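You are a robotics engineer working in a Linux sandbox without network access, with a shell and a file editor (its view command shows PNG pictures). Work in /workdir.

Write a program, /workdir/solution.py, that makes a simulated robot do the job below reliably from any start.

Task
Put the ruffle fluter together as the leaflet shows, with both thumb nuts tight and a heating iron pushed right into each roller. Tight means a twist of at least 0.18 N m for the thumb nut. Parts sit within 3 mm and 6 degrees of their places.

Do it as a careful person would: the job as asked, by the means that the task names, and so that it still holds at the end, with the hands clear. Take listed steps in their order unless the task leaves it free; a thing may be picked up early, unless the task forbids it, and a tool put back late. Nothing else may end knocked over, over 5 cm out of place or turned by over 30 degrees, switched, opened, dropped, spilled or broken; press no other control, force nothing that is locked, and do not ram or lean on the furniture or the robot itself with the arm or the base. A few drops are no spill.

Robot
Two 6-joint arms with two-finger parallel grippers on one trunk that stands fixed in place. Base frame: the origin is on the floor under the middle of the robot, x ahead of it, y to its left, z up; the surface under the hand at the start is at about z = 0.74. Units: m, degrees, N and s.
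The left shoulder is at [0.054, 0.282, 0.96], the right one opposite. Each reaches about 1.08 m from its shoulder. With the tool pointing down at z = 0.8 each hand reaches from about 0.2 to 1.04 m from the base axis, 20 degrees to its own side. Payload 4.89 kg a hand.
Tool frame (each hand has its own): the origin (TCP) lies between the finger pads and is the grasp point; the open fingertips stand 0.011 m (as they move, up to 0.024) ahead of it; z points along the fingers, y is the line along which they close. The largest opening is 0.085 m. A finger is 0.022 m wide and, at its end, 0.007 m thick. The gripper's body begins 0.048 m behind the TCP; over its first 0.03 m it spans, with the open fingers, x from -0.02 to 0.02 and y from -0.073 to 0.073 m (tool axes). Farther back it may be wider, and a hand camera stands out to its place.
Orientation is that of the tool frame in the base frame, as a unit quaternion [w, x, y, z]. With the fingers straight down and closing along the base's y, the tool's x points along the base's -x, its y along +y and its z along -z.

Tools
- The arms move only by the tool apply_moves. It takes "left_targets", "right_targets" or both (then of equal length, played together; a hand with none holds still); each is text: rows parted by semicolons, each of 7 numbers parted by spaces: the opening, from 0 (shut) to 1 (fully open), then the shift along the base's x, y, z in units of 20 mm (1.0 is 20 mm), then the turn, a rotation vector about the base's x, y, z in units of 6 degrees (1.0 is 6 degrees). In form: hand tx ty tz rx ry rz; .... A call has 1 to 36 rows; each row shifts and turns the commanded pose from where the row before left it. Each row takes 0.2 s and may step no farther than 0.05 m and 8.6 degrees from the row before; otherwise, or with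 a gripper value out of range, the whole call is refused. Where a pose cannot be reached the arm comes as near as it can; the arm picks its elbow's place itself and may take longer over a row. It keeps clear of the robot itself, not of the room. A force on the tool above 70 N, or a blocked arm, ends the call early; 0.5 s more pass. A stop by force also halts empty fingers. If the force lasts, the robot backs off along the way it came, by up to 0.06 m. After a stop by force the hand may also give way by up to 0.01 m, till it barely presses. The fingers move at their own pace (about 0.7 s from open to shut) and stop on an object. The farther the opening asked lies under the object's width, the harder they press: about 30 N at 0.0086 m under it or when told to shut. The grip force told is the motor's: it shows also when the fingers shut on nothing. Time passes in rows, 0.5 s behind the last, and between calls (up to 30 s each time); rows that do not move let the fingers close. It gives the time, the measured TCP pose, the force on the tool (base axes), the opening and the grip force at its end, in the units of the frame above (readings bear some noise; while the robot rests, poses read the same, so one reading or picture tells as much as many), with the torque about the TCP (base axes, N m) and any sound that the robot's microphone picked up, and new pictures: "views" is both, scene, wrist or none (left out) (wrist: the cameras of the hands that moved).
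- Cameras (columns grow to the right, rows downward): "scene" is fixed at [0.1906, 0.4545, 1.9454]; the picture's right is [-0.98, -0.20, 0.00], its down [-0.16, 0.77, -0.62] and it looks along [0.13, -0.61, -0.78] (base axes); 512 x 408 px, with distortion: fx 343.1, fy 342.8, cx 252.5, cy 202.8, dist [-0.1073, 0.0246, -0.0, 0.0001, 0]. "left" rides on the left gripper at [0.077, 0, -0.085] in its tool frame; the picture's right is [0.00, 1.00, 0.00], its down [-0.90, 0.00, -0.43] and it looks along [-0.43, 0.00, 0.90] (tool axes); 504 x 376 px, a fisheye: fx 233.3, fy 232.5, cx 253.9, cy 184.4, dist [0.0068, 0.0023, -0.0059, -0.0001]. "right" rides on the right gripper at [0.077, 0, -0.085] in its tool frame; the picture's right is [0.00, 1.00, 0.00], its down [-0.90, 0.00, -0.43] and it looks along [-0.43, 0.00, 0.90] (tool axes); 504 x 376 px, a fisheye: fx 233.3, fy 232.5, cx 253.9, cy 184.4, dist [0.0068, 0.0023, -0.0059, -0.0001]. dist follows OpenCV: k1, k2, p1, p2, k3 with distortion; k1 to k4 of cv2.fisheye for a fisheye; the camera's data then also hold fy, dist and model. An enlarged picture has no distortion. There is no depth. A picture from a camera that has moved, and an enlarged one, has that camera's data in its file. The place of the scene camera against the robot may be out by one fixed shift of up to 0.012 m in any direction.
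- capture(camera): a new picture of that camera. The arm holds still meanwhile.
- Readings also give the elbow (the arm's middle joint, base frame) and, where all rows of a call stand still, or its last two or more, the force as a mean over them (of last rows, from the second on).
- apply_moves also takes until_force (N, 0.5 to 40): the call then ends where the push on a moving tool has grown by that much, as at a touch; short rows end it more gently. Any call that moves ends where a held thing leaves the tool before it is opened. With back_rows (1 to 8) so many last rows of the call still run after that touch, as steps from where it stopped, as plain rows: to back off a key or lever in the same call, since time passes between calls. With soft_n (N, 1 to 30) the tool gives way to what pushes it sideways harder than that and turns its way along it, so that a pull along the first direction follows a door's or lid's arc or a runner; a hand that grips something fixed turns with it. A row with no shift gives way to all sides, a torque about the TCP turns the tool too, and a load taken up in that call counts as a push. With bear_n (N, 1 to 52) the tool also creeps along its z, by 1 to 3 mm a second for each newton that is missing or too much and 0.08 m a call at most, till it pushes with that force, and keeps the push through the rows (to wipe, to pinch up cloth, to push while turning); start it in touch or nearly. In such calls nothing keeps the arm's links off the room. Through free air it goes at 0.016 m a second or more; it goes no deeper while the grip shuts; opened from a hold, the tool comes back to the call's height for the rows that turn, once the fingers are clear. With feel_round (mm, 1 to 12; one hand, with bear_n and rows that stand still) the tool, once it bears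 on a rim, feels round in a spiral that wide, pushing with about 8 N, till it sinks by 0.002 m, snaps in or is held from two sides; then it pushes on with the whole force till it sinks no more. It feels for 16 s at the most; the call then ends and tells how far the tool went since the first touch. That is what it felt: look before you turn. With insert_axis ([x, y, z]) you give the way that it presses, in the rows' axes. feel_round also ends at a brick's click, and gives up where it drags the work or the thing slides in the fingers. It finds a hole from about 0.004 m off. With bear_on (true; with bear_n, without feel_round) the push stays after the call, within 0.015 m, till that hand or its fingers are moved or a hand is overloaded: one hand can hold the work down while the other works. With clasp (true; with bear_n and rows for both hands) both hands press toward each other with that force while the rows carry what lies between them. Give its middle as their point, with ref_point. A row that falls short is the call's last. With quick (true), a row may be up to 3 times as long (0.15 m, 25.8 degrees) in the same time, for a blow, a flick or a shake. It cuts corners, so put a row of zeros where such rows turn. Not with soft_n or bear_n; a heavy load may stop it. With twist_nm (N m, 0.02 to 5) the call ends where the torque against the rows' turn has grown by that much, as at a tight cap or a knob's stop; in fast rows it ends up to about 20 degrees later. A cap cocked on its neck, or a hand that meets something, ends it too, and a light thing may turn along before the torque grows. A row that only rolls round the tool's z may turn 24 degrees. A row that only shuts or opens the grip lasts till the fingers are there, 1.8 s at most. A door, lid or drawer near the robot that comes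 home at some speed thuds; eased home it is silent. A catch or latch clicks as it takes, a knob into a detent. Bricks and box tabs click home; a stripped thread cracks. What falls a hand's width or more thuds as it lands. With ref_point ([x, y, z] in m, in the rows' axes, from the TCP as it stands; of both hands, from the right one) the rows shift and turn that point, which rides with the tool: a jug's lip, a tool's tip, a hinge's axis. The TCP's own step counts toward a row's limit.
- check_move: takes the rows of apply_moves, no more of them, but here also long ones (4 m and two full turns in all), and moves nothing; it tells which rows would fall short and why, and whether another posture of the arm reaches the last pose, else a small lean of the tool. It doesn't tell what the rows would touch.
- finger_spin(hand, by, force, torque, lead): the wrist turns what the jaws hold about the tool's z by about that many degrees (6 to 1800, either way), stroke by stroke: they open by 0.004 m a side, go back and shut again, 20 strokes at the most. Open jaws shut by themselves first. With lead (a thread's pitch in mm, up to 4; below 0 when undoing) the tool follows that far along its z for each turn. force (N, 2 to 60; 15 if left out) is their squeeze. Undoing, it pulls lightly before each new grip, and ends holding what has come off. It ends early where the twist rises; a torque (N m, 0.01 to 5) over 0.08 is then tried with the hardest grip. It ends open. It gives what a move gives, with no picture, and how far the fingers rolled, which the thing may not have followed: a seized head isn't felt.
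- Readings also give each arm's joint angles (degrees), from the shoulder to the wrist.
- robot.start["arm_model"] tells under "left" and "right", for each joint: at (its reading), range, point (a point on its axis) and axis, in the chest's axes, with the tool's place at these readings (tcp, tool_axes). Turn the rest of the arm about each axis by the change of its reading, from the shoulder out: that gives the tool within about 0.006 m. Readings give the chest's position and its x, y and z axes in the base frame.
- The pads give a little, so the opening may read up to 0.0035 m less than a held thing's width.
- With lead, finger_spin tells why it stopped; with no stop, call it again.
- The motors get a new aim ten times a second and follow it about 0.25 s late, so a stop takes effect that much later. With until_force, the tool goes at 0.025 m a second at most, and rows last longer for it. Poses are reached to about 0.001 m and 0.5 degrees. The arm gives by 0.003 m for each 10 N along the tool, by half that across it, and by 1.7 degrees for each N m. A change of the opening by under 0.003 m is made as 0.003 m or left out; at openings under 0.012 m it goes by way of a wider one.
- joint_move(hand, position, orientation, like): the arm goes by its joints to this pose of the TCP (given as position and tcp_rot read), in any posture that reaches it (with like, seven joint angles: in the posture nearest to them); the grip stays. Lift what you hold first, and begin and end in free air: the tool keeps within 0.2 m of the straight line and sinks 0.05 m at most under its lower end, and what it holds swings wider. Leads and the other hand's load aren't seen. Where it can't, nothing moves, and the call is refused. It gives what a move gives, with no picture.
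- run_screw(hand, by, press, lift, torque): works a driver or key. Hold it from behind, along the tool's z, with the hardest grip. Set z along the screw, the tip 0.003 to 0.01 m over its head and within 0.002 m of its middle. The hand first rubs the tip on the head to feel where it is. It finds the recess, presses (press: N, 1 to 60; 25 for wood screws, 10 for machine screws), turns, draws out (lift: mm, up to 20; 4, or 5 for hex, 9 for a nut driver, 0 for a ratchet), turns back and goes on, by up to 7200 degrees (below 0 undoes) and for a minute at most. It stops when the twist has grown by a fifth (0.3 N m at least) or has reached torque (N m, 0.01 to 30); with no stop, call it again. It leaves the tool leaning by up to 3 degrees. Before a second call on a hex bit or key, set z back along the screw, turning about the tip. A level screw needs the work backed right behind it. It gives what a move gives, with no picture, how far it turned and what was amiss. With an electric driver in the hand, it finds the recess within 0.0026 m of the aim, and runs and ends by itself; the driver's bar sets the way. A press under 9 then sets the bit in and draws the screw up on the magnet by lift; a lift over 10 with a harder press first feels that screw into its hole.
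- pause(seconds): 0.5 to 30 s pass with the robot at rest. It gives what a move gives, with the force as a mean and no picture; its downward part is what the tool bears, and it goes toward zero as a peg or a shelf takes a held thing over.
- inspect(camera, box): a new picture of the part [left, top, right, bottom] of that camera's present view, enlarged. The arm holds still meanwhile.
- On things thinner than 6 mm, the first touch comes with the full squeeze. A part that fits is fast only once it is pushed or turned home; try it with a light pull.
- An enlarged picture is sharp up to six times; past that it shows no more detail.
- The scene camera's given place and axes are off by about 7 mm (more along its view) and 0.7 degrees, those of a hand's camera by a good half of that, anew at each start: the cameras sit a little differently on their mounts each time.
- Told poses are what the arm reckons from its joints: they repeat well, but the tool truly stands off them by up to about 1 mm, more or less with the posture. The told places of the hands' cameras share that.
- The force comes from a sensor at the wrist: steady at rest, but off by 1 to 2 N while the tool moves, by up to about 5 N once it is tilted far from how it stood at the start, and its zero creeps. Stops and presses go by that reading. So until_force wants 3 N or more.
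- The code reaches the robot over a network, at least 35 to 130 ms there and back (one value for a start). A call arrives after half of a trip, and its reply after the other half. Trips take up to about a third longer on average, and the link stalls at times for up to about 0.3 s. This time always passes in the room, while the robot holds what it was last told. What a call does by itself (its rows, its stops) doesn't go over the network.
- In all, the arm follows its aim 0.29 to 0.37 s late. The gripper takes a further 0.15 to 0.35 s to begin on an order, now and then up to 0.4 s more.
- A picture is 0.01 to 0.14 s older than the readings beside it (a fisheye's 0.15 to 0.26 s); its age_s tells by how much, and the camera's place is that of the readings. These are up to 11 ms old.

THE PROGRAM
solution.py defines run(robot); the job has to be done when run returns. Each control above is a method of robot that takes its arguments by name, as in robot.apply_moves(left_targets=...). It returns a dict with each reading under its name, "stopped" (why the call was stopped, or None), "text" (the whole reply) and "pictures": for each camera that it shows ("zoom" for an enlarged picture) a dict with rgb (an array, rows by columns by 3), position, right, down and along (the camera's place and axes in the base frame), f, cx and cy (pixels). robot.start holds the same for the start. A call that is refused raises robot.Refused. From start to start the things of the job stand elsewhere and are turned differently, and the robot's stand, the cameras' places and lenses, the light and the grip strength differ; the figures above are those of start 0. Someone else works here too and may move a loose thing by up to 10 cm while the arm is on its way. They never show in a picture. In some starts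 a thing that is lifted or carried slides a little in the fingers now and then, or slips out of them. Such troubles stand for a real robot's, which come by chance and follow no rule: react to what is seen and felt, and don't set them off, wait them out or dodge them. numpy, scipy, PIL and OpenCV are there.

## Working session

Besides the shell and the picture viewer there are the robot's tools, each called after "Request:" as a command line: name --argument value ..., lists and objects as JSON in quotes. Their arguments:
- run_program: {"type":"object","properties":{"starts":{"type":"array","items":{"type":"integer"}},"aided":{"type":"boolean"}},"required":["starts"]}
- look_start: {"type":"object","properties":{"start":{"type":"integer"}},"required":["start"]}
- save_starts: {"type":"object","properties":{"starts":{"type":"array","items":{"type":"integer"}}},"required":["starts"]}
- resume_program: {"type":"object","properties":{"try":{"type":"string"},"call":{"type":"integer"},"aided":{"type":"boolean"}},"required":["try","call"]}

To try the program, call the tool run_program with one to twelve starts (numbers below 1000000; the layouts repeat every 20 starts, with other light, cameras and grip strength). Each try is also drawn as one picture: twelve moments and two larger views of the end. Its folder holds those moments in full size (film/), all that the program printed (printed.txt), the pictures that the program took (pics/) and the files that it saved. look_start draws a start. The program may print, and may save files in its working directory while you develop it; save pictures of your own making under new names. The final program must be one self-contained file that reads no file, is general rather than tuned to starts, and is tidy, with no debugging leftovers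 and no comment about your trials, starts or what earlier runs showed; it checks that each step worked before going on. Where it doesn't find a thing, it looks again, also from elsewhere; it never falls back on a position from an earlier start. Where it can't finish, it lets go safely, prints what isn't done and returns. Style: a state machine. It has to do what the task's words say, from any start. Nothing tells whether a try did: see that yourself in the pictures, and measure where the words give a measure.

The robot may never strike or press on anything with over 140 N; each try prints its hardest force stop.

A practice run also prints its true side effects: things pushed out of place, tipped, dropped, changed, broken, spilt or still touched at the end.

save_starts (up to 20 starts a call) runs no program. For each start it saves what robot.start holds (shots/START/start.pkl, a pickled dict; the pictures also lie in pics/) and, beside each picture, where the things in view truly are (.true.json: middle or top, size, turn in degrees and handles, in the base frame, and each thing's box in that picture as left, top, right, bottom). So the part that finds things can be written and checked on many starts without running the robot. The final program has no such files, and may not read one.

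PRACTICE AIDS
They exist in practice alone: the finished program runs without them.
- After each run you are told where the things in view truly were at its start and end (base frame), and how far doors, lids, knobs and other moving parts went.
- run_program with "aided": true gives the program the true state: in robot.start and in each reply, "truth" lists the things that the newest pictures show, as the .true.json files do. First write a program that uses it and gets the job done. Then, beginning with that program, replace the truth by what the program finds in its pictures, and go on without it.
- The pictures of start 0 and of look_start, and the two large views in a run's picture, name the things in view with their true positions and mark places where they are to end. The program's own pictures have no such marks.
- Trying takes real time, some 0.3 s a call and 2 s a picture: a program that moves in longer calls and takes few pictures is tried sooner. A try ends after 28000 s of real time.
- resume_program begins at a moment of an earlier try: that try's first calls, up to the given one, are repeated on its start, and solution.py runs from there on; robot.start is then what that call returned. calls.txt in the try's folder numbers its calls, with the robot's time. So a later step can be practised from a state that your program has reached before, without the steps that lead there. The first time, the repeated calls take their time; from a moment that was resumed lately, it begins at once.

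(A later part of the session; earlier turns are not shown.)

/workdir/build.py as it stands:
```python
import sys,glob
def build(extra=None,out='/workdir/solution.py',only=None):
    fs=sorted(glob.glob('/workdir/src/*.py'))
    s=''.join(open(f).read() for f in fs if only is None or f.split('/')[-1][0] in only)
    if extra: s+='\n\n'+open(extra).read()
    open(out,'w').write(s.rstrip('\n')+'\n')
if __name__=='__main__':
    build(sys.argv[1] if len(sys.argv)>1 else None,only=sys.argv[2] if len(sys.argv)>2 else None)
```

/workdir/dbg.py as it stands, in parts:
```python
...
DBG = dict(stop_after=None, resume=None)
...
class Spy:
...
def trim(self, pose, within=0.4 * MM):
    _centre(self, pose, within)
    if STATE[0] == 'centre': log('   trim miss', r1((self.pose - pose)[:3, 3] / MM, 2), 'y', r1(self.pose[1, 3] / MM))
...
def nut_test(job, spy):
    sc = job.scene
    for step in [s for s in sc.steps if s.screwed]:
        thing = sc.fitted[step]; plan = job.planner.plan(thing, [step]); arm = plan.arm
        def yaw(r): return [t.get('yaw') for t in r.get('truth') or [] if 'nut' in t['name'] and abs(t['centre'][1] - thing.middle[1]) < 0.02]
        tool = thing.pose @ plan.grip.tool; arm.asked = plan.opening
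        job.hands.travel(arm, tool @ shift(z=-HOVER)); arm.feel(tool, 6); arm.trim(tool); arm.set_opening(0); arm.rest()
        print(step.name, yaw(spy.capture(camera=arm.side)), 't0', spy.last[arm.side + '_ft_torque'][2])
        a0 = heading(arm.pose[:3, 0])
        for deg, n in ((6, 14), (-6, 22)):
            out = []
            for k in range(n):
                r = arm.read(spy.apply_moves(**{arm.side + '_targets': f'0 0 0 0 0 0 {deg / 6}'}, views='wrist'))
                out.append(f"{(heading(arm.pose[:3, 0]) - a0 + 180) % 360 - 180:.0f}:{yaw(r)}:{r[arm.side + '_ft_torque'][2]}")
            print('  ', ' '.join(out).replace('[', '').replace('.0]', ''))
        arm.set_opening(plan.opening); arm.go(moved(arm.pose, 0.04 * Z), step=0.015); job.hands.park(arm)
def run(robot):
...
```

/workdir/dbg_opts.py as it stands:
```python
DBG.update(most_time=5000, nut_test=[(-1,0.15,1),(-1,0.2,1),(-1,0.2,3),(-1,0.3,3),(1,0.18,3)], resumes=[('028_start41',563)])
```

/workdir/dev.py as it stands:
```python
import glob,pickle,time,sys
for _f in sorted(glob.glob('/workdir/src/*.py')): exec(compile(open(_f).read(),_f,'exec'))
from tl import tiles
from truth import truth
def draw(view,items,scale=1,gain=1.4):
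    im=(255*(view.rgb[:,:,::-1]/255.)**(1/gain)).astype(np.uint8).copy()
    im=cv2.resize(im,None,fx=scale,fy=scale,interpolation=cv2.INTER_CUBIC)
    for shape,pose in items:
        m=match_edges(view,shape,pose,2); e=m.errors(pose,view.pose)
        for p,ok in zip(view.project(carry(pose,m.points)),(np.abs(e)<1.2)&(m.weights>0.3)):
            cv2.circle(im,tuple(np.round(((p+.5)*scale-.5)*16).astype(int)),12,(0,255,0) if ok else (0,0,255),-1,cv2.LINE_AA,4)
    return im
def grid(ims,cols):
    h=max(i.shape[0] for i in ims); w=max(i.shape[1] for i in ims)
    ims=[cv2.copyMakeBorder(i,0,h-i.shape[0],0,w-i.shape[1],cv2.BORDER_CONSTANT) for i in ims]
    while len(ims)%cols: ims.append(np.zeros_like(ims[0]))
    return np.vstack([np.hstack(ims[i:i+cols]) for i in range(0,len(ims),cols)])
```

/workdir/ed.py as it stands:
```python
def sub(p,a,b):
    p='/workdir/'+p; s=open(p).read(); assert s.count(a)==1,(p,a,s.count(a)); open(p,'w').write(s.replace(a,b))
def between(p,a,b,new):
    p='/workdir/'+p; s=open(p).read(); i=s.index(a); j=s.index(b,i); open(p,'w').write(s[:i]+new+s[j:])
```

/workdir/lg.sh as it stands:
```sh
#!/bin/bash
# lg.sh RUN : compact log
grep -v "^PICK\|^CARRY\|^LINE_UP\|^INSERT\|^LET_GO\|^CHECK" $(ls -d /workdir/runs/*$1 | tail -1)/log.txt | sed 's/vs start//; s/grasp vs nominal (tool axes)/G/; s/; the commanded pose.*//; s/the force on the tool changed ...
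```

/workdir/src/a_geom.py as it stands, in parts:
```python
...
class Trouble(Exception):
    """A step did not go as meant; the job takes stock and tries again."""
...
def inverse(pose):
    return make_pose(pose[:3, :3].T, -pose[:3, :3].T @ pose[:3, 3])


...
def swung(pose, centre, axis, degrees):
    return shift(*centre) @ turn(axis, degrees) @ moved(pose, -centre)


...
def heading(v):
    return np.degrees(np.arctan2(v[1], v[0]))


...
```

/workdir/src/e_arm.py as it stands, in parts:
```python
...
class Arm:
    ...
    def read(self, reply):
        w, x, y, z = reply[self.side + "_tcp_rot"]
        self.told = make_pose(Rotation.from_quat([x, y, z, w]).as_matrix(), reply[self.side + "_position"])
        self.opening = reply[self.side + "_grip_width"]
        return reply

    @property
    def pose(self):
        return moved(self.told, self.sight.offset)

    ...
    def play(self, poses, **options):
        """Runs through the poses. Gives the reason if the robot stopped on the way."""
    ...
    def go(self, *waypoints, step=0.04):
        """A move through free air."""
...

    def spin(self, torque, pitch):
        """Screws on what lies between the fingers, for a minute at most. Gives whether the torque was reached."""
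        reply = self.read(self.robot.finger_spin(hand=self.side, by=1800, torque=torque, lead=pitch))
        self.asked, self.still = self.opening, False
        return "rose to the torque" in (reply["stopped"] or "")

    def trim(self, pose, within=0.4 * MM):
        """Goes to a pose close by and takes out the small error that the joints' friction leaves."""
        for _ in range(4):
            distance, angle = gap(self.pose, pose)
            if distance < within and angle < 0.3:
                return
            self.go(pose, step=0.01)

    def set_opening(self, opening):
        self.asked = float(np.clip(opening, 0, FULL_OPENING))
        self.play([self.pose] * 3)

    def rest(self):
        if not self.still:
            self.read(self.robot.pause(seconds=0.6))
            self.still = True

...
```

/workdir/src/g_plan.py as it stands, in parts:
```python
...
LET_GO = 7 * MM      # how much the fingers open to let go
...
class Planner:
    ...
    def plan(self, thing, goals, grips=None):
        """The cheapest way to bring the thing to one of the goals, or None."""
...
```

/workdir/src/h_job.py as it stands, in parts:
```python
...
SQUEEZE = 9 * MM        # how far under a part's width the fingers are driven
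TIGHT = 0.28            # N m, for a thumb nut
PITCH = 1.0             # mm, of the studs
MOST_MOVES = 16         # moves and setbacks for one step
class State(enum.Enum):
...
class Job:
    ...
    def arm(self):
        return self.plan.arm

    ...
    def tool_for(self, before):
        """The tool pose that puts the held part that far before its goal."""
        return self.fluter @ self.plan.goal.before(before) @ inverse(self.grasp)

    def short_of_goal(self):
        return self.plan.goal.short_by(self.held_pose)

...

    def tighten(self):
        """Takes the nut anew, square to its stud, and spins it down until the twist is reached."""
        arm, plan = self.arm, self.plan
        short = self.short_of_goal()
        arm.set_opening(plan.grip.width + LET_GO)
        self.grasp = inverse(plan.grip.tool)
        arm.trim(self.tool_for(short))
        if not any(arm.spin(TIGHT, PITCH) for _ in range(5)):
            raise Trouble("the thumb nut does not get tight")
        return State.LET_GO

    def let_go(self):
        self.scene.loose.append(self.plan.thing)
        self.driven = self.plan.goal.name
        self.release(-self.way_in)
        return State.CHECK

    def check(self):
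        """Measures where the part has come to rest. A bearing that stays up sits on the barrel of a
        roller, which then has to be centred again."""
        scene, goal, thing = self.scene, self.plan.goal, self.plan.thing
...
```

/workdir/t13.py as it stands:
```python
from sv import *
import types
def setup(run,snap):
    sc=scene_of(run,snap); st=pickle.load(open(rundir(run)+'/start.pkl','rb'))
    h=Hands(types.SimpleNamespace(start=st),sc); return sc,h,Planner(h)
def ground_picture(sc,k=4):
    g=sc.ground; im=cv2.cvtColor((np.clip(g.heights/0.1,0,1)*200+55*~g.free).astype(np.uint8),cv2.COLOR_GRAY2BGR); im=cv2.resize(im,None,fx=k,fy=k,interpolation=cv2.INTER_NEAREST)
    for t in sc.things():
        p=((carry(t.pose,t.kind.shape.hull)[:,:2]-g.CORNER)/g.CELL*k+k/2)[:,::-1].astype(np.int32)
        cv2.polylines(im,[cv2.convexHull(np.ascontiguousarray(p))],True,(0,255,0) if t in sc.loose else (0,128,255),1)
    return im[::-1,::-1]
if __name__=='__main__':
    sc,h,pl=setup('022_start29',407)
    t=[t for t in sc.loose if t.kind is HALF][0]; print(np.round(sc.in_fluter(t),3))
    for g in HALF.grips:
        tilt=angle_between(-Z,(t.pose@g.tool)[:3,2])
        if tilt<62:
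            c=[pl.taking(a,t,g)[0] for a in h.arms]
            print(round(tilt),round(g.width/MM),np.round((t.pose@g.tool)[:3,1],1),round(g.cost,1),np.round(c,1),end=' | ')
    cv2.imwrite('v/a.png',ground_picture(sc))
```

Request:
resume_program --try "028_start41" --call 563 --aided true

```text
start 41: the program ran to its end; ended at 1514 s after 97 calls; force stops 0; side effects: none; picture: runs/030_start41/film.png
truly, at the start (base frame, m): half bearing middle [0.549, 0.324, 0.748], turned -46.0 degrees; half bearing middle [0.621, 0.164, 0.748], turned -74.0 degrees; double bearing middle [0.718, 0.256, 0.755], turned -120.0 degrees; rubber buffer middle [0.558, 0.2, 0.747], turned 11.0 degrees; half bearing middle [0.639, 0.238, 0.748], turned 69.0 degrees; half bearing middle [0.527, 0.1, 0.748], turned -89.0 degrees; double bearing middle [0.372, 0.203, 0.755], turned -69.0 degrees; rubber buffer middle [0.442, 0.387, 0.747], turned -113.0 degrees; crank roller middle [0.497, -0.057, 0.755], turned 84.0 degrees; plain roller middle [0.697, -0.254, 0.784], turned -87.0 degrees; heating iron middle [0.749, -0.237, 0.774], turned -87.0 degrees; heating iron middle [0.794, -0.235, 0.774], turned -87.0 degrees; fluter yoke middle [0.847, 0.336, 0.753], turned -169.0 degrees; feed block middle [0.766, 0.16, 0.767], turned -42.0 degrees; thumb nut middle [0.712, -0.014, 0.748], turned -66.0 degrees; thumb nut middle [0.814, -0.095, 0.748], turned -162.0 degrees
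truly, at the end (base frame, m): half bearing middle [0.65, -0.028, 0.782], turned -90.0 degrees; half bearing middle [0.65, -0.028, 0.828], turned -90.0 degrees; double bearing middle [0.65, -0.028, 0.805], turned -90.0 degrees; rubber buffer middle [0.65, -0.028, 0.842], turned 90.0 degrees; half bearing middle [0.65, 0.088, 0.782], turned 90.0 degrees; half bearing middle [0.65, 0.088, 0.828], turned -90.0 degrees; double bearing middle [0.65, 0.088, 0.805], turned 90.0 degrees; crank roller middle [0.65, 0.009, 0.779], turned -90.0 degrees; plain roller middle [0.65, 0.029, 0.819], turned -90.0 degrees; heating iron middle [0.65, 0.064, 0.819], turned -90.0 degrees; heating iron middle [0.65, 0.064, 0.789], turned -90.0 degrees; fluter yoke middle [0.651, 0.031, 0.863], turned 90.0 degrees; feed block middle [0.605, 0.03, 0.779], turned 90.0 degrees; thumb nut middle [0.669, -0.028, 0.864], turned -86.0 degrees; thumb nut middle [0.669, 0.088, 0.864], turned 12.0 degrees; hoop cage middle [0.61, 0.523, 0.778], turned 90.0 degrees
The fluter is put together.
left thumb nut [43.0] t0 -0.02
   5:48:-0.1 11:54:-0.1 17:60:-0.09 24:67:-0.09 30:73:-0.07 35:78:-0.08 42:84:-0.09 48:91:-0.08 53:97:-0.08 60:103:-0.05 65:108:-0.05 72:115:-0.07 78:121:-0.06 84:127:-0.07
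   78:121:0.08 72:116:0.07 66:110:0.06 60:104:0.07 54:99:0.09 48:97:0.08 42:95:0.11 36:89:0.1 30:83:0.12 24:77:0.12 18:72:0.1 12:66:0.13 6:60:0.17 0:54:0.16 -6:49:0.17 -12:43:0.19 -18:37:0.19 -24:31:0.2 -30:26:0.25 -36:20:0.25 -42:15:0.28 -48:9:0.28
right thumb nut [-39.0] t0 0.02
   6:-33:-0.06 12:-27:-0.07 18:-21:-0.07 24:-15:-0.07 30:-9:-0.07 36:-3:-0.08 42:3:-0.06 48:9:-0.05 54:15:-0.06 60:20:-0.07 66:26:-0.07 72:33:-0.03 78:38:-0.05 84:44:-0.05
   78:39:0.05 72:33:0.05 66:27:0.07 60:21:0.07 54:15:0.06 49:9:0.05 42:3:0.06 36:-3:0.08 30:-9:0.1 24:-15:0.1 18:-21:0.1 12:-27:0.1 6:-33:0.1 0:-39:0.13 -6:-45:0.13 -12:-51:0.16 -17:-57:0.16 -24:-63:0.18 -30:-69:0.19 -35:-75:0.2 -41:-81:0.21 -47:-86:0.27
calls 97 views 0 clock 1513.8 real 422
```

```bash
cd /workdir; python3 - <<'E'
from ed import *
between('dbg.py',"        for deg, n in ((6, 14), (-6, 22)):","        arm.set_opening(plan.opening); arm.go","""        for deg, n in DBG['nut_test']:
            out = []
            for k in range(n):
                r = arm.read(spy.apply_moves(**{arm.side + '_targets': f'0 0 0 0 0 0 {deg / 6}'}, views='wrist'))
                out.append(f"{(heading(arm.pose[:3, 0]) - a0 + 180) % 360 - 180:.0f}:{yaw(r)}:{r[arm.side + '_ft_torque'][2]}")
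                for key in r:
                    if 'sound' in key or key == 'stopped' and r[key]: out.append(str(r[key]))
            out += ['|', *(str(spy.pause(seconds=0.5)[arm.side + '_ft_torque'][2]) for _ in range(4))]
            print('  ', ' '.join(out).replace('[', '').replace('.0]', ''))
            arm.set_opening(plan.opening); arm.go(tool); arm.trim(tool); arm.set_opening(0); arm.rest()
            print('   regrip', yaw(spy.capture(camera=arm.side)), 't0', spy.last[arm.side + '_ft_torque'][2])
""")
E
echo "DBG.update(most_time=5000, nut_test=[(-6,12),(-6,12),(-6,12)], resumes=[('028_start41',563)])" > dbg_opts.py; python3 build.py dbg.py
```

```text
(no output)
```

Request:
resume_program --try "028_start41" --call 563 --aided true

```text
start 41: the program ran to its end; ended at 1608 s after 171 calls; force stops 0; side effects: none; picture: runs/031_start41/film.png
truly, at the start (base frame, m): half bearing middle [0.549, 0.324, 0.748], turned -46.0 degrees; half bearing middle [0.621, 0.164, 0.748], turned -74.0 degrees; double bearing middle [0.718, 0.256, 0.755], turned -120.0 degrees; rubber buffer middle [0.558, 0.2, 0.747], turned 11.0 degrees; half bearing middle [0.639, 0.238, 0.748], turned 69.0 degrees; half bearing middle [0.527, 0.1, 0.748], turned -89.0 degrees; double bearing middle [0.372, 0.203, 0.755], turned -69.0 degrees; rubber buffer middle [0.442, 0.387, 0.747], turned -113.0 degrees; crank roller middle [0.497, -0.057, 0.755], turned 84.0 degrees; plain roller middle [0.697, -0.254, 0.784], turned -87.0 degrees; heating iron middle [0.749, -0.237, 0.774], turned -87.0 degrees; heating iron middle [0.794, -0.235, 0.774], turned -87.0 degrees; fluter yoke middle [0.847, 0.336, 0.753], turned -169.0 degrees; feed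 block middle [0.766, 0.16, 0.767], turned -42.0 degrees; thumb nut middle [0.712, -0.014, 0.748], turned -66.0 degrees; thumb nut middle [0.814, -0.095, 0.748], turned -162.0 degrees
truly, at the end (base frame, m): half bearing middle [0.65, -0.028, 0.782], turned -90.0 degrees; half bearing middle [0.65, -0.028, 0.828], turned -90.0 degrees; double bearing middle [0.65, -0.028, 0.805], turned -90.0 degrees; rubber buffer middle [0.65, -0.028, 0.842], turned 90.0 degrees; half bearing middle [0.65, 0.088, 0.782], turned 90.0 degrees; half bearing middle [0.65, 0.088, 0.828], turned -90.0 degrees; double bearing middle [0.65, 0.088, 0.805], turned 90.0 degrees; crank roller middle [0.65, 0.009, 0.779], turned -90.0 degrees; plain roller middle [0.65, 0.029, 0.819], turned -90.0 degrees; heating iron middle [0.65, 0.064, 0.819], turned -90.0 degrees; heating iron middle [0.65, 0.064, 0.789], turned -90.0 degrees; fluter yoke middle [0.651, 0.031, 0.863], turned 90.0 degrees; feed block middle [0.605, 0.03, 0.779], turned 90.0 degrees; thumb nut middle [0.669, -0.028, 0.864], turned -147.0 degrees; thumb nut middle [0.669, 0.088, 0.864], turned -14.0 degrees; hoop cage middle [0.61, 0.523, 0.778], turned 90.0 degrees
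The fluter is put together.
left thumb nut [43.0] t0 0.0
   -6:42:0.11 -12:41:0.15 -18:36:0.19 -24:31:0.22 -30:25:0.26 -36:20:0.24 -42:14:0.3 -48:8:0.26 -53:3:0.3 -59:-2:0.3 -66:-8:0.36 -71:-13:0.34 | 0.22 0.24 0.26 0.26
   regrip [-14.0] t0 0.08
   -5:-14:0.48 -11:-14:0.39 -17:-14:0.27 -23:-14:0.17 -30:-14:0.15 -35:-14:0.56 -41:-14:0.45 -47:-14:0.34 -53:-14:0.25 -60:-14:0.12 -65:-14:0.13 -71:-14:0.55 | 0.47 0.46 0.4 0.34
   regrip [-14.0] t0 0.03
   -5:-14:0.47 -11:-14:0.37 -18:-14:0.27 -24:-14:0.12 -30:-14:0.15 -35:-14:0.56 -41:-14:0.49 -47:-14:0.37 -54:-14:0.27 -60:-14:0.15 -66:-14:0.16 -71:-14:0.57 | 0.51 0.46 0.43 0.4
   regrip [-14.0] t0 0.03
right thumb nut [-45.0] t0 0.02
   -6:-50:0.16 -12:-56:0.16 -18:-62:0.18 -24:-68:0.18 -30:-74:0.21 -36:-80:0.23 -41:-86:0.23 -47:-92:0.25 -54:-98:0.2 -59:-104:0.29 -65:-108:0.32 -71:-111:0.3 | 0.15 0.14 0.14 0.14
   regrip [-111.0] t0 0.08
   -6:-113:0.26 -12:-114:0.22 -18:-115:0.16 -24:-115:0.02 -29:-116:0.28 -35:-119:0.41 -42:-122:0.33 -47:-124:0.31 -54:-127:0.31 -60:-128:0.27 -66:-129:0.21 -72:-129:0.11 | 0.08 0.07 0.05 0.05
   regrip [-129.0] t0 -0.07
   -6:-130:0.21 -11:-132:0.34 -17:-135:0.36 -23:-137:0.33 -30:-139:0.35 -35:-140:0.29 -42:-141:0.22 -48:-141:0.12 -54:-141:0.28 -59:-143:0.4 -65:-145:0.42 -71:-147:0.36 | 0.2 0.19 0.18 0.18
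   regrip [-147.0] t0 0.04
calls 171 views 0 clock 1608.2 real 653
```

```bash
cd /workdir; python3 - <<'E'
from ed import *
sub('src/e_arm.py','''        self.opening = reply[self.side + "_grip_width"]
''','''        self.opening = reply[self.side + "_grip_width"]
        self.twist = reply[self.side + "_ft_torque"][2]
''')
between('src/e_arm.py','    def spin(self','    def trim(self','''    def spin(self, torque, pitch):
        """Screws on what lies between the fingers, for a minute at most. Gives whether it has got stiff."""
        reply = self.read(self.robot.finger_spin(hand=self.side, by=1800, torque=torque, lead=pitch))
        self.asked, self.still = self.opening, False
        return bool(reply["stopped"])

    def wrench(self, enough):
        """One slow clockwise stroke, in the hardest grip, on what stands between the open fingers.
        Gives the twist (N m) that it bore; the stroke ends early where that is enough."""
        self.rest()
        opening, twists, most = self.asked, [self.twist], 0
        self.set_opening(0)
        while most < enough and len(twists) <= 10:
            self.play([swung(self.pose, self.pose[:3, 3], Z, -6)])
            twists.append(self.twist)
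            most = max(most, np.mean(twists[-2:]) - twists[0])
        self.set_opening(opening)
        return most

''')
between('src/h_job.py','    def tighten(self','    def let_go(self','''    def tighten(self):
        """Takes the nut anew, square to its stud, and spins it down. The spin overrates the twist,
        so that slow strokes follow, in which the wrist measures it."""
        arm, plan = self.arm, self.plan
        short, most = self.short_of_goal(), 0
        arm.set_opening(plan.grip.width + LET_GO)
        self.grasp = inverse(plan.grip.tool)
        arm.trim(self.tool_for(short))
        for _ in range(8):
            if most > 0 or arm.spin(FIRM, PITCH):
                arm.set_opening(plan.grip.width + LET_GO)
                arm.trim(self.tool_for(0))
                most = max(most, arm.wrench(FIRM))
            if most >= FIRM:
                break
        if most < TIGHT:
            raise Trouble("the thumb nut does not get tight")
        return State.LET_GO

''')
sub('src/h_job.py','''TIGHT = 0.28            # N m, for a thumb nut
''','''FIRM = 0.32             # N m, the twist to which a thumb nut is turned
TIGHT = 0.24            # N m, the least reading that makes sure of the 0.18 N m asked for
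''')
E
./lg.sh 028_start50 | sed -n '20,200p' | cut -c1-220 | head -120
```

```text
    half bearing [0.4789 0.1788 0.7488] yaw 68.2 up [0 0 -1.0] q 0.76
    half bearing [0.4658 0.0838 0.7488] yaw 98.5 up [0 0 -1.0] q 0.76
    half bearing [0.5184 0.1185 0.7488] yaw 86.6 up [0 0 1.0] q 0.72
    double bearing [0.8444 0.2219 0.7558] yaw 7.1 up [0 0 1.0] q 0.74
    double bearing [0.4132 0.2838 0.756] yaw 129.6 up [0.01 0 1.0] q 0.71
    rubber buffer [0.4953 0.3015 0.7478] yaw 30.5 up [0 0 1.0] q 0.79
    rubber buffer [0.7598 0.3866 0.7478] yaw -167.8 up [0 0 1.0] q 0.78
CHOOSE call 100 view 32 t 201.7 left lower half bearing
   plan right half bearing [0.783 0.087 0.749] -> left lower half bearing tilts 15 15 grip [0 -5.7 29.3] [0 0.97 0.26] open 30.8 standoff 12.0 cost 7.8 goalcost 0 cpu 6.0
   fit 32 half bearing share 0.95 merit 117  [-0.1 0.4 0] [0 0 -0.3]
   fit 32 half bearing share 0.85 merit 72  [-0.1 0.4 0] [0 0 -0.2]
   fit 32 half bearing share 0.85 merit 72  [-0.1 0.4 0] [0 0 -0.2]
   fit 32 half bearing share 0.95 merit 117  [-0.1 0.4 0] [0 0 -0.2]
   opening 18.9 G [-0.4 -0.1 0.2] [-0.5 -0.2 0.1]
   fit 33 half bearing share 0.92 merit 136  [0 0 -0.3] [0 -0.4 0]
   opening 18.9 G [-0.4 0.6 -0.1] [-0.7 -0.5 -0.3]
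   fit 34 half bearing share 0.46 merit -11  [0.2 0.1 0] [-0.7 1.6 0.2]
   fit 34 half bearing share 0.64 merit 44  [4.8 -0.2 7.1] [0 36.4 -0.2]
   fit 34 half bearing share 0.89 merit 125  [11.6 -0.1 4.9] [0.3 33.8 0.1]
   fit 35 frame share 0.81 merit 123  [0.1 0 0] [0 0 0]
   opening 18.9 G [1.2 0.8 1.1] [-0.4 1.1 -0.3]
   at [0.1 -0.3 12.7] [-0.4 -0.1 0] force [-1.2 0.7 -0.6]
   at [0.1 -0.3 12.7] [-0.4 -0.1 0] force [-1.2 0.7 -0.6]
   fit 36 frame share 0.82 merit 161  [-0.1 -0.3 0] [0 0 0]
   fit 36 half bearing share 0.92 merit 124  [-0.4 0 1.6] [0 0.2 -0.5]
CHOOSE call 129 view 37 t 269.3 left lower half bearing
CHOOSE call 129 view 37 t 269.3 right lower half bearing
   plan right half bearing [0.518 0.118 0.749] -> right lower half bearing tilts 15 15 grip [0 5.7 29.3] [0 0.97 -0.26] open 30.8 standoff 12.0 cost 7.8 goalcost 0 cpu 4.6
   fit 37 half bearing share 0.04 merit -176  [10.3 6.1 0] [0 0 -0.6]
   fit 37 half bearing share 0.04 merit -159  [9.2 6.2 0] [0 0 -0.7]
   fit 37 half bearing share 0.04 merit -159  [9.2 6.2 0] [0 0 -0.7]
   fit 37 half bearing share 0.04 merit -176  [10.3 6.1 0] [0 0 -0.6]
   !!! Trouble the half bearing is not where it was seen
RECOVER call 132 view 38 t 281.4 
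SEEK call 132 view 38 t 281.4 
   examine 43 half bearing [0.57 0.146 0.749] 0.8 -> half bearing [0.57 0.146 0.748] [0 0 1.0] 0.94
   last loose half bearing [0.5701 0.1464 0.7484] up [0 0 1.0] q 0.94
CHOOSE call 147 view 43 t 307.7 right lower half bearing
   plan right half bearing [0.57 0.146 0.748] -> right lower half bearing tilts 15 15 grip [0 -6.2 31.2] [0 -0.97 -0.26] open 30.8 standoff 10.0 cost 10.3 goalcost 0 cpu 3.8
   fit 43 half bearing share 0.97 merit 159  [0.3 0 0] [0 0 0.1]
   fit 43 half bearing share 0.91 merit 121  [0.2 0 0] [0 0 0.2]
   fit 43 half bearing share 0.91 merit 121  [0.2 0 0] [0 0 0.2]
   fit 43 half bearing share 0.97 merit 159  [0.3 0 0] [0 0 0.1]
   opening 18.9 G [-0.2 0 0.2] [-0.1 0 0.1]
   fit 44 half bearing share 0.97 merit 138  [0 0 0.3] [-0.1 0 0]
   opening 18.9 G [-0.1 -0.7 0.4] [-0.2 0 0.1]
   fit 45 half bearing share 0.97 merit 140  [0.1 0 -0.4] [0.4 0.3 0.2]
   fit 46 frame share 0.9 merit 73  [-0.3 0.2 0] [0 0 0]
   opening 18.9 G [-0.2 -0.7 0] [0.4 0.3 0.4]
   at [0.1 0.4 12.0] [0.2 0.4 0] force [0.9 4.3 1.0]
   at [0.1 0.4 12.0] [0.2 0.4 0] force [0.9 4.3 1.0]
   fit 47 frame share 0.67 merit 139  [-0.2 0.1 0] [0 0 0]
   fit 47 half bearing share 0.92 merit 125  [-0.4 0.2 1.5] [0.1 0.3 -0.5]
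CHOOSE call 174 view 48 t 353.2 right lower half bearing
CHOOSE call 174 view 48 t 353.2 crank roller
   plan right crank roller [0.667 -0.101 0.757] -> crank roller tilts 15 21 grip [3.7 -3.6 13.5] [-0.97 -0.07 0.25] open 41.0 standoff 0 cost 1.2 goalcost 0 cpu 0.3
   fit 48 crank roller share 0.83 merit 185  [0 0.3 0] [0 0 -0.1]
   fit 48 crank roller share 0.36 merit -90  [-4.6 1.8 0] [0 0 -0.4]
   fit 48 crank roller share 0.28 merit -148  [-7.1 -3.2 0] [0 0 -0.6]
   fit 48 crank roller share 0.25 merit -161  [-7.7 5.9 0] [0 0 -0.1]
   stop 185 right [0.6501 -0.1054 0.8054] stopped in row 4 (right hand): the held thing left the tool
   !!! Trouble the right hand was stopped: stopped in row 4 (right hand): the held thing left the tool
   opening 20.4 G [0.2 0.1 -0.4] [0 0.3 -0.3]
RECOVER call 185 view 49 t 369.4 
SEEK call 188 view 49 t 373.4 
   examine 54 plain roller [0.646 -0.093 0.77] 0.76 -> crank roller [0.663 -0.102 0.754] [0 -0.97 0.23] 0.87
   last loose crank roller [0.6626 -0.1016 0.7538] up [0 -0.97 0.23] q 0.87
CHOOSE call 203 view 54 t 398.7 crank roller
   plan left crank roller [0.663 -0.102 0.754] -> crank roller tilts 13 60 grip [0 -17.5 0] [1.0 0 0] open 41.0 standoff 0 cost 38.6 goalcost 30.0 cpu 1.5
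   fit 54 crank roller share 0.84 merit 229  [-0.2 0.2 0] [0 0 -0.2]
   fit 54 crank roller share 0.44 merit -41  [-0.2 3.5 0] [0 0 -0.3]
   fit 54 crank roller share 0.31 merit -112  [0.1 0.8 0] [0 0 0.3]
   fit 54 crank roller share 0.31 merit -119  [-6.1 -1.9 0] [0 0 -0.7]
   opening 29.1 G [-0.1 0 -0.2] [-0.4 0.1 -0.1]
   fit 55 crank roller share 0.79 merit 182  [0 0 0.2] [-0.2 0.1 0]
   fit 55 crank roller share 0.79 merit 182  [0.5 0 2.1] [-0.2 7.2 0]
   stop 219 left [0.6359 0.0282 0.9524] stopped in row 10 (left hand): the held thing left the tool
   !!! Trouble the left hand was stopped: stopped in row 10 (left hand): the held thing left the tool
   opening 20.4 G [-0.1 -0.4 0] [-0.7 0.2 0]
RECOVER call 219 view 56 t 441.8 
SEEK call 222 view 56 t 445.8 
   examine 61 plain roller [0.644 0.008 0.77] 0.86 -> crank roller [0.625 0.006 0.761] [0.01 -0.71 0.71] 0.73
   last loose crank roller [0.6246 0.0061 0.7613] up [0.01 -0.71 0.71] q 0.73
CHOOSE call 237 view 61 t 472.3 crank roller
   plan left thumb nut [0.728 0.052 0.748] -> free spot tilts 0 0 grip [0 0 28.7] [0.97 0.26 0] open 37.4 standoff 0 cost 0 goalcost 0 cpu 2.1
   fit 61 thumb nut share 0.2 merit -61  [-9.9 -0.6 0] [0 0 0.5]
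   fit 61 thumb nut share 0.19 merit -94  [-10.8 3.6 0] [0 0 0.2]
   fit 61 thumb nut share 0.2 merit -91  [-10.8 3.7 0] [0 0 0.1]
   fit 61 thumb nut share 0.19 merit -64  [-9.9 -0.6 0] [0 0 0.7]
   !!! Trouble the thumb nut is not where it was seen
RECOVER call 240 view 62 t 487.9 
SEEK call 240 view 62 t 487.9 
   examine 67 thumb nut [0.866 0.017 0.748] 0.82 -> thumb nut [0.866 0.016 0.749] [0 -0.02 1.0] 0.86
   last loose thumb nut [0.8663 0.0162 0.7487] up [0 -0.02 1.0] q 0.86
CHOOSE call 255 view 67 t 513.8 crank roller
   plan right crank roller [0.625 0.006 0.761] -> in the open tilts 12 12 grip [-1.9 -35.3 29.0] [0.08 -0.57 -0.82] open 12.0 standoff 0 cost 80.0 goalcost 77.4 cpu 8.4
   fit 67 crank roller share 0.75 merit 162  [0.2 0.6 0] [0 0 -0.4]
   fit 67 crank roller share 0.31 merit -105  [-1.0 6.9 0] [0 0 0.1]
   fit 67 crank roller share 0.27 merit -124  [-2.1 9.0 0] [0 0 0.2]
   fit 67 crank roller share 0.29 merit -114  [6.9 3.6 0] [0 0 0.1]
   drag from [624.8 6.6 761.3]
DRAG call 261 view 68 t 542.5 
   stop 263 right [0.644 0.0132 0.8057] stopped in row 4 (right hand): touch
RECOVER call 265 view 68 t 549.6 
SEEK call 265 view 68 t 549.6 
   examine 73 plain roller [0.614 -0.011 0.77] 0.88 -> crank roller [0.595 -0.012 0.761] [-0.01 -0.71 0.7] 0.84
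   last loose crank roller [0.5947 -0.0122 0.7611] up [-0.01 -0.71 0.7] q 0.84
CHOOSE call 280 view 73 t 577.0 crank roller
   plan right crank roller [0.595 -0.012 0.761] -> in the open tilts 12 12 grip [-2.4 -35.4 28.8] [0.08 -0.56 -0.82] open 12.0 standoff 0 cost 94.6 goalcost 91.8 cpu 7.7
   fit 73 crank roller share 0.76 merit 173  [0 0.3 0] [0 0 0]
   fit 73 crank roller share 0.33 merit -98  [-1.0 5.2 0] [0 0 0]
   fit 73 crank roller share 0.26 merit -143  [-3.0 9.7 0] [0 0 0]
   fit 73 crank roller share 0.31 merit -101  [8.0 3.1 0] [0 0 -0.7]
   drag from [594.6 -12.0 761.1]
DRAG call 285 view 74 t 597.8 
   stop 287 right [0.6132 -0.0061 0.8057] stopped in row 4 (right hand): touch
RECOVER call 289 view 74 t 604.6 
SEEK call 289 view 74 t 604.6 
   examine 79 plain roller [0.64 0.004 0.77] 0.82 -> crank roller [0.622 0.003 0.761] [-0.01 -0.71 0.7] 0.78
   last loose crank roller [0.6219 0.0026 0.7611] up [-0.01 -0.71 0.7] q 0.78
```

```bash
cd /workdir && python3 - <<'E'
from ed import *
sub('src/h_job.py','if most > 0 or arm.spin(FIRM, PITCH):','if most > TIGHT / 2 or arm.spin(FIRM, PITCH):')
E
./lg.sh 028_start50 | sed -n '140,400p' | grep -v "^   fit" | cut -c1-200 | head -60; python3 sv.py 028_start50 55 59 60 71 77 -s 0.6 -c 3
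```

```text
CHOOSE call 304 view 79 t 631.1 crank roller
   plan right crank roller [0.622 0.003 0.761] -> in the open tilts 25 25 grip [3.1 -40.2 26.2] [0.04 -0.35 -0.94] open 12.0 standoff 0 cost 79.2 goalcost 76.5 cpu 7.3
   drag from [621.5 3.0 761.1]
DRAG call 309 view 80 t 652.4 
   stop 311 right [0.6331 0.012 0.8055] stopped in row 4 (right hand): touch
RECOVER call 313 view 80 t 659.4 
SEEK call 313 view 80 t 659.4 
   examine 85 plain roller [0.622 -0.007 0.77] 0.88 -> crank roller [0.603 -0.01 0.761] [-0.01 -0.71 0.7] 0.85
   last loose crank roller [0.6034 -0.0099 0.7615] up [-0.01 -0.71 0.7] q 0.85
CHOOSE call 328 view 85 t 686.3 crank roller
   !!! Trouble the crank roller cannot be taken where it lies
RECOVER call 328 view 85 t 686.3 
SURVEY call 328 view 85 t 686.3 
   examine 99 plain roller [0.622 -0.008 0.77] 0.78 -> crank roller [0.603 -0.01 0.761] [-0.01 -0.72 0.7] 0.83
   examine 101 plain roller [0.648 -0.249 0.77] 0.69 -> plain roller [0.643 -0.249 0.786] [0 0.16 0.99] 0.76
   examine 103 heating iron [0.74 -0.231 0.775] 0.75 -> heating iron [0.741 -0.23 0.774] [-0.01 0 1.0] 0.72
   examine 105 heating iron [0.696 -0.232 0.775] 0.68 -> heating iron [0.696 -0.233 0.774] [-0.01 0 1.0] 0.67
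   examine 107 double bearing [0.844 0.222 0.756] 0.67 -> double bearing [0.845 0.222 0.756] [-0.01 0 1.0] 0.71
   examine 109 double bearing [0.413 0.283 0.756] 0.66 -> double bearing [0.413 0.284 0.756] [-0.01 0 1.0] 0.76
   mount right [0.2 -4.1 7.1 0.6 0.3 0.4] [-0.1 0.3 1.2]
   mount left [-3.1 1.2 -6.7 0 0.1 0.1] [0.1 -0.3 -1.2]
    frame [0.6387 0.0294 0.8056] yaw -89.9 up [0 0 1.0] q 1.0
    rack [0.6582 -0.2487 0.7613] yaw -87.4 up [0 0 1.0] q 1.0
    crank roller [0.6032 -0.0101 0.7613] yaw -151.4 up [-0.01 -0.72 0.7] q 0.83
    plain roller [0.6432 -0.2494 0.7856] yaw 92.6 up [0 0.16 0.99] q 0.76
    yoke [0.6915 0.2183 0.7536] yaw 82.9 up [0 0 1.0] q 0.86
    feed block [0.7966 0.1506 0.7676] yaw 15.2 up [0 0 1.0] q 0.9
    heating iron [0.7405 -0.2304 0.7745] yaw -87.2 up [-0.01 0 1.0] q 0.72
    heating iron [0.6957 -0.2326 0.7745] yaw -87.2 up [-0.01 0 1.0] q 0.67
    thumb nut [0.8662 0.0166 0.7485] yaw 0.2 up [0 0 1.0] q 0.94
    thumb nut [0.8044 -0.0399 0.7485] yaw 0 up [0 0 1.0] q 0.91
    half bearing [0.4789 0.1782 0.7488] yaw -111.0 up [0 0 -1.0] q 0.89
    half bearing [0.4659 0.0838 0.7487] yaw 98.7 up [0 0 -1.0] q 0.75
    double bearing [0.8448 0.222 0.756] yaw -173.0 up [-0.01 0 1.0] q 0.71
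    double bearing [0.4134 0.2838 0.7557] yaw 129.2 up [-0.01 0 1.0] q 0.76
    rubber buffer [0.7598 0.3862 0.7478] yaw 12.2 up [0 0 1.0] q 0.91
    rubber buffer [0.4954 0.301 0.7478] yaw -150.3 up [0 0 1.0] q 0.76
CHOOSE call 403 view 109 t 859.2 crank roller
   !!! Trouble the crank roller cannot be taken where it lies
RECOVER call 403 view 109 t 859.2 
SURVEY call 403 view 109 t 859.2 
   examine 123 plain roller [0.622 -0.006 0.77] 0.76 -> crank roller [0.603 -0.01 0.762] [-0.01 -0.72 0.7] 0.83
   examine 125 plain roller [0.644 -0.254 0.77] 0.72 -> plain roller [0.643 -0.249 0.786] [0 0.26 0.97] 0.73
   examine 127 heating iron [0.741 -0.231 0.775] 0.71 -> heating iron [0.741 -0.23 0.774] [-0.01 0 1.0] 0.71
   examine 129 heating iron [0.696 -0.236 0.775] 0.69 -> heating iron [0.696 -0.233 0.774] [-0.01 0.01 1.0] 0.68
   examine 131 double bearing [0.414 0.283 0.756] 0.67 -> double bearing [0.413 0.284 0.756] [0.01 0 1.0] 0.66
   examine 133 double bearing [0.899 0.186 0.756] 0.45 -> double bearing [0.897 0.182 0.757] [0.98 -0.21 -0.01] 0.5
   examine 140 double bearing [0.726 0.083 0.757] 0.59 -> double bearing [0.719 0.082 0.769] [-0.02 1.0 0] 0.13
   examine 142 double bearing [0.49 -0.15 0.757] 0.54 -> double bearing [0.5 -0.149 0.774] [-0.16 0.99 -0.03] 0.07
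   examine 144 double bearing [0.952 -0.196 0.756] 0.48 -> double bearing [0.947 -0.213 0.764] [0.98 0.05 0.21] 0.19
   examine 146 double bearing [0.899 0.186 0.756] 0.45 -> double bearing [0.903 0.182 0.745] [1.0 0.05 -0.01] 0.48
   mount right [0.2 -4.1 7.1 0.6 0.3 0.4] [-0.1 0.3 1.2]
   mount left [-3.1 1.2 -6.7 0 0.1 0.1] [0.1 -0.3 -1.2]
    frame [0.6387 0.0294 0.8056] yaw -89.9 up [0 0 1.0] q 1.0
    rack [0.6589 -0.2489 0.7613] yaw -87.3 up [0 0 1.0] q 1.0
    crank roller [0.6032 -0.0099 0.7616] yaw -151.4 up [-0.01 -0.72 0.7] q 0.83
    plain roller [0.6429 -0.2494 0.7862] yaw 92.6 up [0 0.26 0.97] q 0.73
    yoke [0.6922 0.2175 0.7538] yaw 82.9 up [0 0 1.0] q 0.88
    feed block [0.7967 0.1508 0.7676] yaw 14.9 up [0 0 1.0] q 0.79
    heating iron [0.7406 -0.2305 0.7744] yaw -87.2 up [-0.01 0 1.0] q 0.71
```

View /workdir/v/a.png

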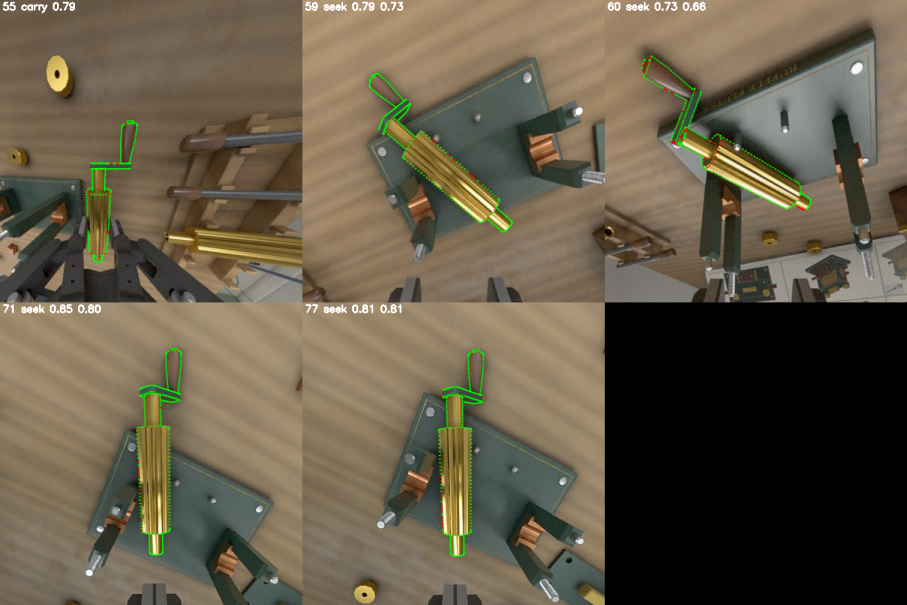

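```bash
cd /workdir && ./lg.sh 028_start49 | awk '/CHOOSE.*plain roller/{f=1} f' | cut -c1-200 | head -64; cat t18.py
```

```text
CHOOSE call 271 view 63 t 507.2 plain roller
   plan right plain roller [0.762 -0.207 0.786] -> plain roller tilts 5 0 grip [0 0 14.5] [-1.0 0 0] open 41.0 standoff 0 cost 0.1 goalcost 0 cpu 0.1
   fit 63 plain roller share 0.72 merit 85  [0.1 0.1 0] [0 0 0.1]
   fit 63 plain roller share 0.71 merit 82  [0.1 0 0] [0 0 0.1]
   fit 63 plain roller share 0.73 merit 89  [0.1 0.1 0] [0 0 0.1]
   fit 63 plain roller share 0.71 merit 82  [0.2 0.1 0] [0 0 0.1]
   opening 29.2 G [-0.2 0 0.1] [-0.2 -0.1 0.1]
   fit 64 plain roller share 0.62 merit 43  [0 -0.3 0.1] [0 0.4 0.3]
   fit 64 plain roller share 0.59 merit 35  [0.2 -0.4 5.5] [0.2 10.3 0.3]
   fit 64 plain roller share 0.61 merit 39  [6.1 -0.4 5.5] [0.2 10.3 0.3]
   opening 29.2 G [-0.2 -0.8 0.2] [-0.2 0.3 0.1]
   fit 65 plain roller share 0.57 merit 25  [0 0.1 -1.6] [0.1 0.5 -0.2]
   fit 65 plain roller share 0.58 merit 29  [-0.1 0.1 2.5] [0.1 11.5 -0.1]
   fit 65 plain roller share 0.54 merit 15  [5.7 0.1 2.9] [0.1 11.2 -0.1]
   fit 66 frame share 0.74 merit 243  [0 0.1 0] [0 0 0]
   opening 29.2 G [-0.2 -1.1 -1.4] [0 0.7 0.3]
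   stop 292 right [0.7002 0.031 0.8344] stopped in row 7 (right hand): touch
   at [-0.9 0 1.9] [0 0.6 -0.1] force [0 0.1 -3.1]
   at [-0.9 0 1.9] [0 0.6 -0.1] force [0 0.1 -3.1]
CENTRE call 292 view 67 t 548.0 
   stop 293 right [0.7004 0.0289 0.8343] stopped in row 8 (right hand): touch
   stop 294 right [0.7006 0.0319 0.8342] stopped in row 10 (right hand): touch
   trim miss [0.3 -0.1 -0.2] y 30.1
   fit 67 frame share 0.79 merit 448  [0.2 0.2 0] [0 0 0]
   fit 67 plain roller share 0.75 merit 88  [0.3 0.3 2.1] [0.1 -0.1 0.1]
CHOOSE call 303 view 68 t 567.7 plain roller
CHOOSE call 303 view 68 t 567.7 left upper half bearing
   plan left half bearing [0.837 0.355 0.748] -> left upper half bearing tilts 0 0 grip [0 0 -14.1] [0 1.0 0] open 30.8 standoff 12.0 cost 7.0 goalcost 0 cpu 6.2
   fit 68 half bearing share 0.88 merit 113  [-0.1 0.5 0] [0 0 0.4]
   fit 68 half bearing share 0.95 merit 158  [0 0.5 0] [0 0 -0.1]
   fit 68 half bearing share 0.95 merit 158  [0 0.5 0] [0 0 -0.1]
   fit 68 half bearing share 0.88 merit 113  [-0.1 0.5 0] [0 0 0.4]
   opening 18.8 G [-0.2 0 0.4] [0 -0.3 0]
   fit 69 half bearing share 0.91 merit 108  [0.1 0 0] [0 0.9 0]
   opening 18.8 G [-0.1 0.8 0.4] [-0.1 0.6 -0.1]
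   fit 70 half bearing share 0.91 merit 109  [-0.1 0 0.1] [-0.1 -0.7 0.1]
   fit 71 frame share 0.83 merit 73  [0.4 0.3 0] [0 0 0]
   opening 18.8 G [-0.2 -0.6 0.5] [0.1 -0.1 0.3]
   at [-0.3 0.8 11.6] [-0.2 -0.3 0.2] force [-0.5 -1.1 -0.1]
   at [-0.3 0.8 11.6] [-0.2 -0.3 0.2] force [-0.5 -1.1 -0.1]
   fit 72 frame share 0.78 merit 111  [-0.8 0.2 0] [0 0 0]
   fit 72 half bearing share 0.73 merit 60  [-0.3 0.6 8.3] [2.8 0.2 -0.4]
CHOOSE call 327 view 73 t 613.6 left upper half bearing
   !!! Trouble the half bearing cannot be taken where it lies
RECOVER call 327 view 73 t 613.6 
SURVEY call 327 view 73 t 613.6 
   examine 87 heating iron [0.847 -0.157 0.774] 0.65 -> heating iron [0.847 -0.157 0.774] [-0.01 0 1.0] 0.67
   examine 89 heating iron [0.805 -0.174 0.774] 0.62 -> heating iron [0.805 -0.174 0.775] [-0.01 0 1.0] 0.64
   examine 96 half bearing [0.7 0.088 0.835] 0.62 -> half bearing [0.699 0.088 0.835] [0 -0.05 -1.0] 0.69
   mount right [0.1 4.3 2.6 -0.3 -0.2 -0.2] [0.2 -0.2 0.8]
   mount left [1.6 0.8 1.3 0 0 0.2] [-0.2 0.2 -0.8]
    frame [0.6874 0.0296 0.8052] yaw -90.2 up [0 0 1.0] q 1.0
    rack [0.776 -0.2014 0.7609] yaw -67.6 up [0 0 1.0] q 1.0
    yoke [0.8031 0.2191 0.7533] yaw 164.2 up [0 0 1.0] q 0.94
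    feed block [0.5754 -0.0238 0.7671] yaw 103.4 up [0 0 1.0] q 0.85
    heating iron [0.8469 -0.1565 0.7741] yaw -67.6 up [-0.01 0 1.0] q 0.67
    heating iron [0.8052 -0.1737 0.7746] yaw -67.6 up [-0.01 0 1.0] q 0.64
    thumb nut [0.8658 0.1075 0.748] yaw 0.1 up [0 0 1.0] q 0.76
    thumb nut [0.8251 0.0046 0.748] yaw -0.1 up [0 0 1.0] q 0.73
    half bearing [0.6719 0.1531 0.7484] yaw -119.5 up [0 0 -1.0] q 0.7
    rubber buffer [0.4832 0.3989 0.7474] yaw 89.2 up [0 0 1.0] q 0.9
    rubber buffer [0.504 0.0444 0.7474] yaw -4.1 up [0 0 1.0] q 0.77
    half bearing [0.6995 0.0879 0.8352] yaw -90.3 up [0 -0.05 -1.0] q 0.69
CHOOSE call 399 view 96 t 769.8 left upper half bearing
from t13 import *
def why(run,snap,kind,idx=0):
    sc,h,pl=setup(run,snap)
    t=[t for t in sc.loose if t.kind is kind][idx]; print(run,kind.name,'in F',np.round(carry(inverse(sc.frame.pose),t.middle)/MM,1),'yaw',round(heading(sc.in_fluter(t)[:3,0])))
    rows=[]
    for g in kind.grips:
        tool=t.pose@g.tool; tilt=angle_between(-Z,tool[:3,2])
        if tilt<62:
            for a in h.arms:
                way=[tool@shift(z=-b) for b in(0,HOVER/2,HOVER)]+[moved(tool,u*Z) for u in(.02,.045,.09)]
                sl=min(a.slack(p) for p in way)
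                bodies=[b for p in way[:3] for b in a.bodies(p,g.width+7*MM)]+[b for p in way[3:] for b in a.bodies(p,g.width)]
                gr=min(sc.ground.clearance(carry(p,s.ribs)) for s,p in bodies)
                oth=min((min(separation(s,p,*o.body,0.02) for s,p in bodies),o.kind.name) for o in sc.things(t))
                rows.append((round(min(sl/2,gr,oth[0])/MM,1),a.side,round(tilt),round(heading(tool[:3,2])),round(g.width/MM),'slack',round(sl/MM),'ground',round(gr/MM,1),oth[1],round(oth[0]/MM,1)))
    for r in sorted(rows,reverse=True)[:6]: print('  ',*r)
    return sc
if __name__=='__main__':
    a=why('023_start117',506,HALF); b=why('023_start113',int(sys.argv[1]),IRON)
    cv2.imwrite('v/a.png',np.hstack([ground_picture(a,3)[:,100:650],ground_picture(b,3)[:,100:650]]))
```

```bash
cd /workdir && python3 sv.py 028_start49 72 95 96 -s 0.8 -c 3 -p; grep -n "true\|middle" runs/028_start49/printed.txt | head -3; sed -n 1,180p src/c_parts.py | grep -n "def slider_shape" -A22; grep -n "def roller_shape" -A28 src/c_parts.py
```

```text
39:def slider_shape(height, groove_below, groove_above, stretch=1.0):
40-    """A block with two flanges at either end, which runs between the posts of a fork."""
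41-    shape = Shape(1.8, stretch)
42-    half, slot, core, end, groove = 9.4, 6.45, 11.55, 15.95, 7.3
43-    shape.block((-half, half), (-core, core), (groove * groove_below, height - groove * groove_above))
44-    for rear in (-1, 1):
45-        shape.block((-half, half), (rear * groove, rear * core), (0, height))
46-        for side in (-1, 1):
47-            shape.block((side * slot, side * half), (rear * core, rear * end), (0, height))
48-        corners = [(x, rear * y) for x, y in ((-half, end), (-slot, end), (-slot, core),
49-                                              (slot, core), (slot, end), (half, end))]
50-        for corner in corners:
51-            shape.edge((*corner, 0), (*corner, height))
52-        for z, grooved in ((0, groove_below), (height, groove_above)):
53-            inner = rear * groove * grooved
54-            shape.path([(*p, z) for p in [(-half, inner), *corners, (half, inner)]], closed=grooved)
55-    for z, grooved, inward in ((0, groove_below, Z), (height, groove_above, -Z)):
56-        for side in (-1, 1) if grooved else ():
57-            shape.arc(np.array([side * half, 0, z]), Y, inward, groove, 180)
58-    return shape.finish()
59-
60-
61-def roller_shape(barrel=True, crank=False):
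61:def roller_shape(barrel=True, crank=False):
62-    shape = Shape(3.2)
63-    if barrel:
64-        shape.rod((-47, 0, 0), (47, 0, 0), 14.5)
65-        shape.spacing = 1.6
66-        for side in (-1, 1):
67-            shape.rod((side * 47, 0, 0), (side * 72, 0, 0), 6.85, rims=(False, True))
68-            shape.arc(side * 72 * X, Y, Z, 4.5)
69-    if crank:
70-        shape.spacing = 1.5
71-        half = [(6.5, 8.2), (8.4, 6.3), (5.7, -30.1), (3.8, -32)]
72-        faces = [[(x, y, z) for y, z in half] + [(x, -y, z) for y, z in half[::-1]] for x in (72, 76.7)]
73-        shape.solid(faces[0] + faces[1])
74-        for face in faces:
75-            shape.path(face, closed=True)
76-        shape.rod((76.7, 0, -27.1), (97.5, 0, -27.1), 4.1, 6.5, rims=(False, False))
77-        shape.rod((97.5, 0, -27.1), (107.8, 0, -27.1), 6.5, rims=(False, True))
78-        shape.arc(np.array([110.3, 0, -27.1]), Y, Z, 3)
79-    return shape.finish()
80-
81-
82-def iron_shape(with_rod=True, tip_spacing=2):
83-    """Its origin is at the shoulder of the handle."""
84-    shape = Shape(2)
85-    shape.rod((-23.2, 0, 0), (0, 0, 0), 6.9)
86-    shape.arc(-25.2 * X, Y, Z, 4.9)
87-    if with_rod:
88-        shape.rod((0, 0, 0), (100, 0, 0), 4, rims=(False, False))
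89-        shape.spacing = tip_spacing
```

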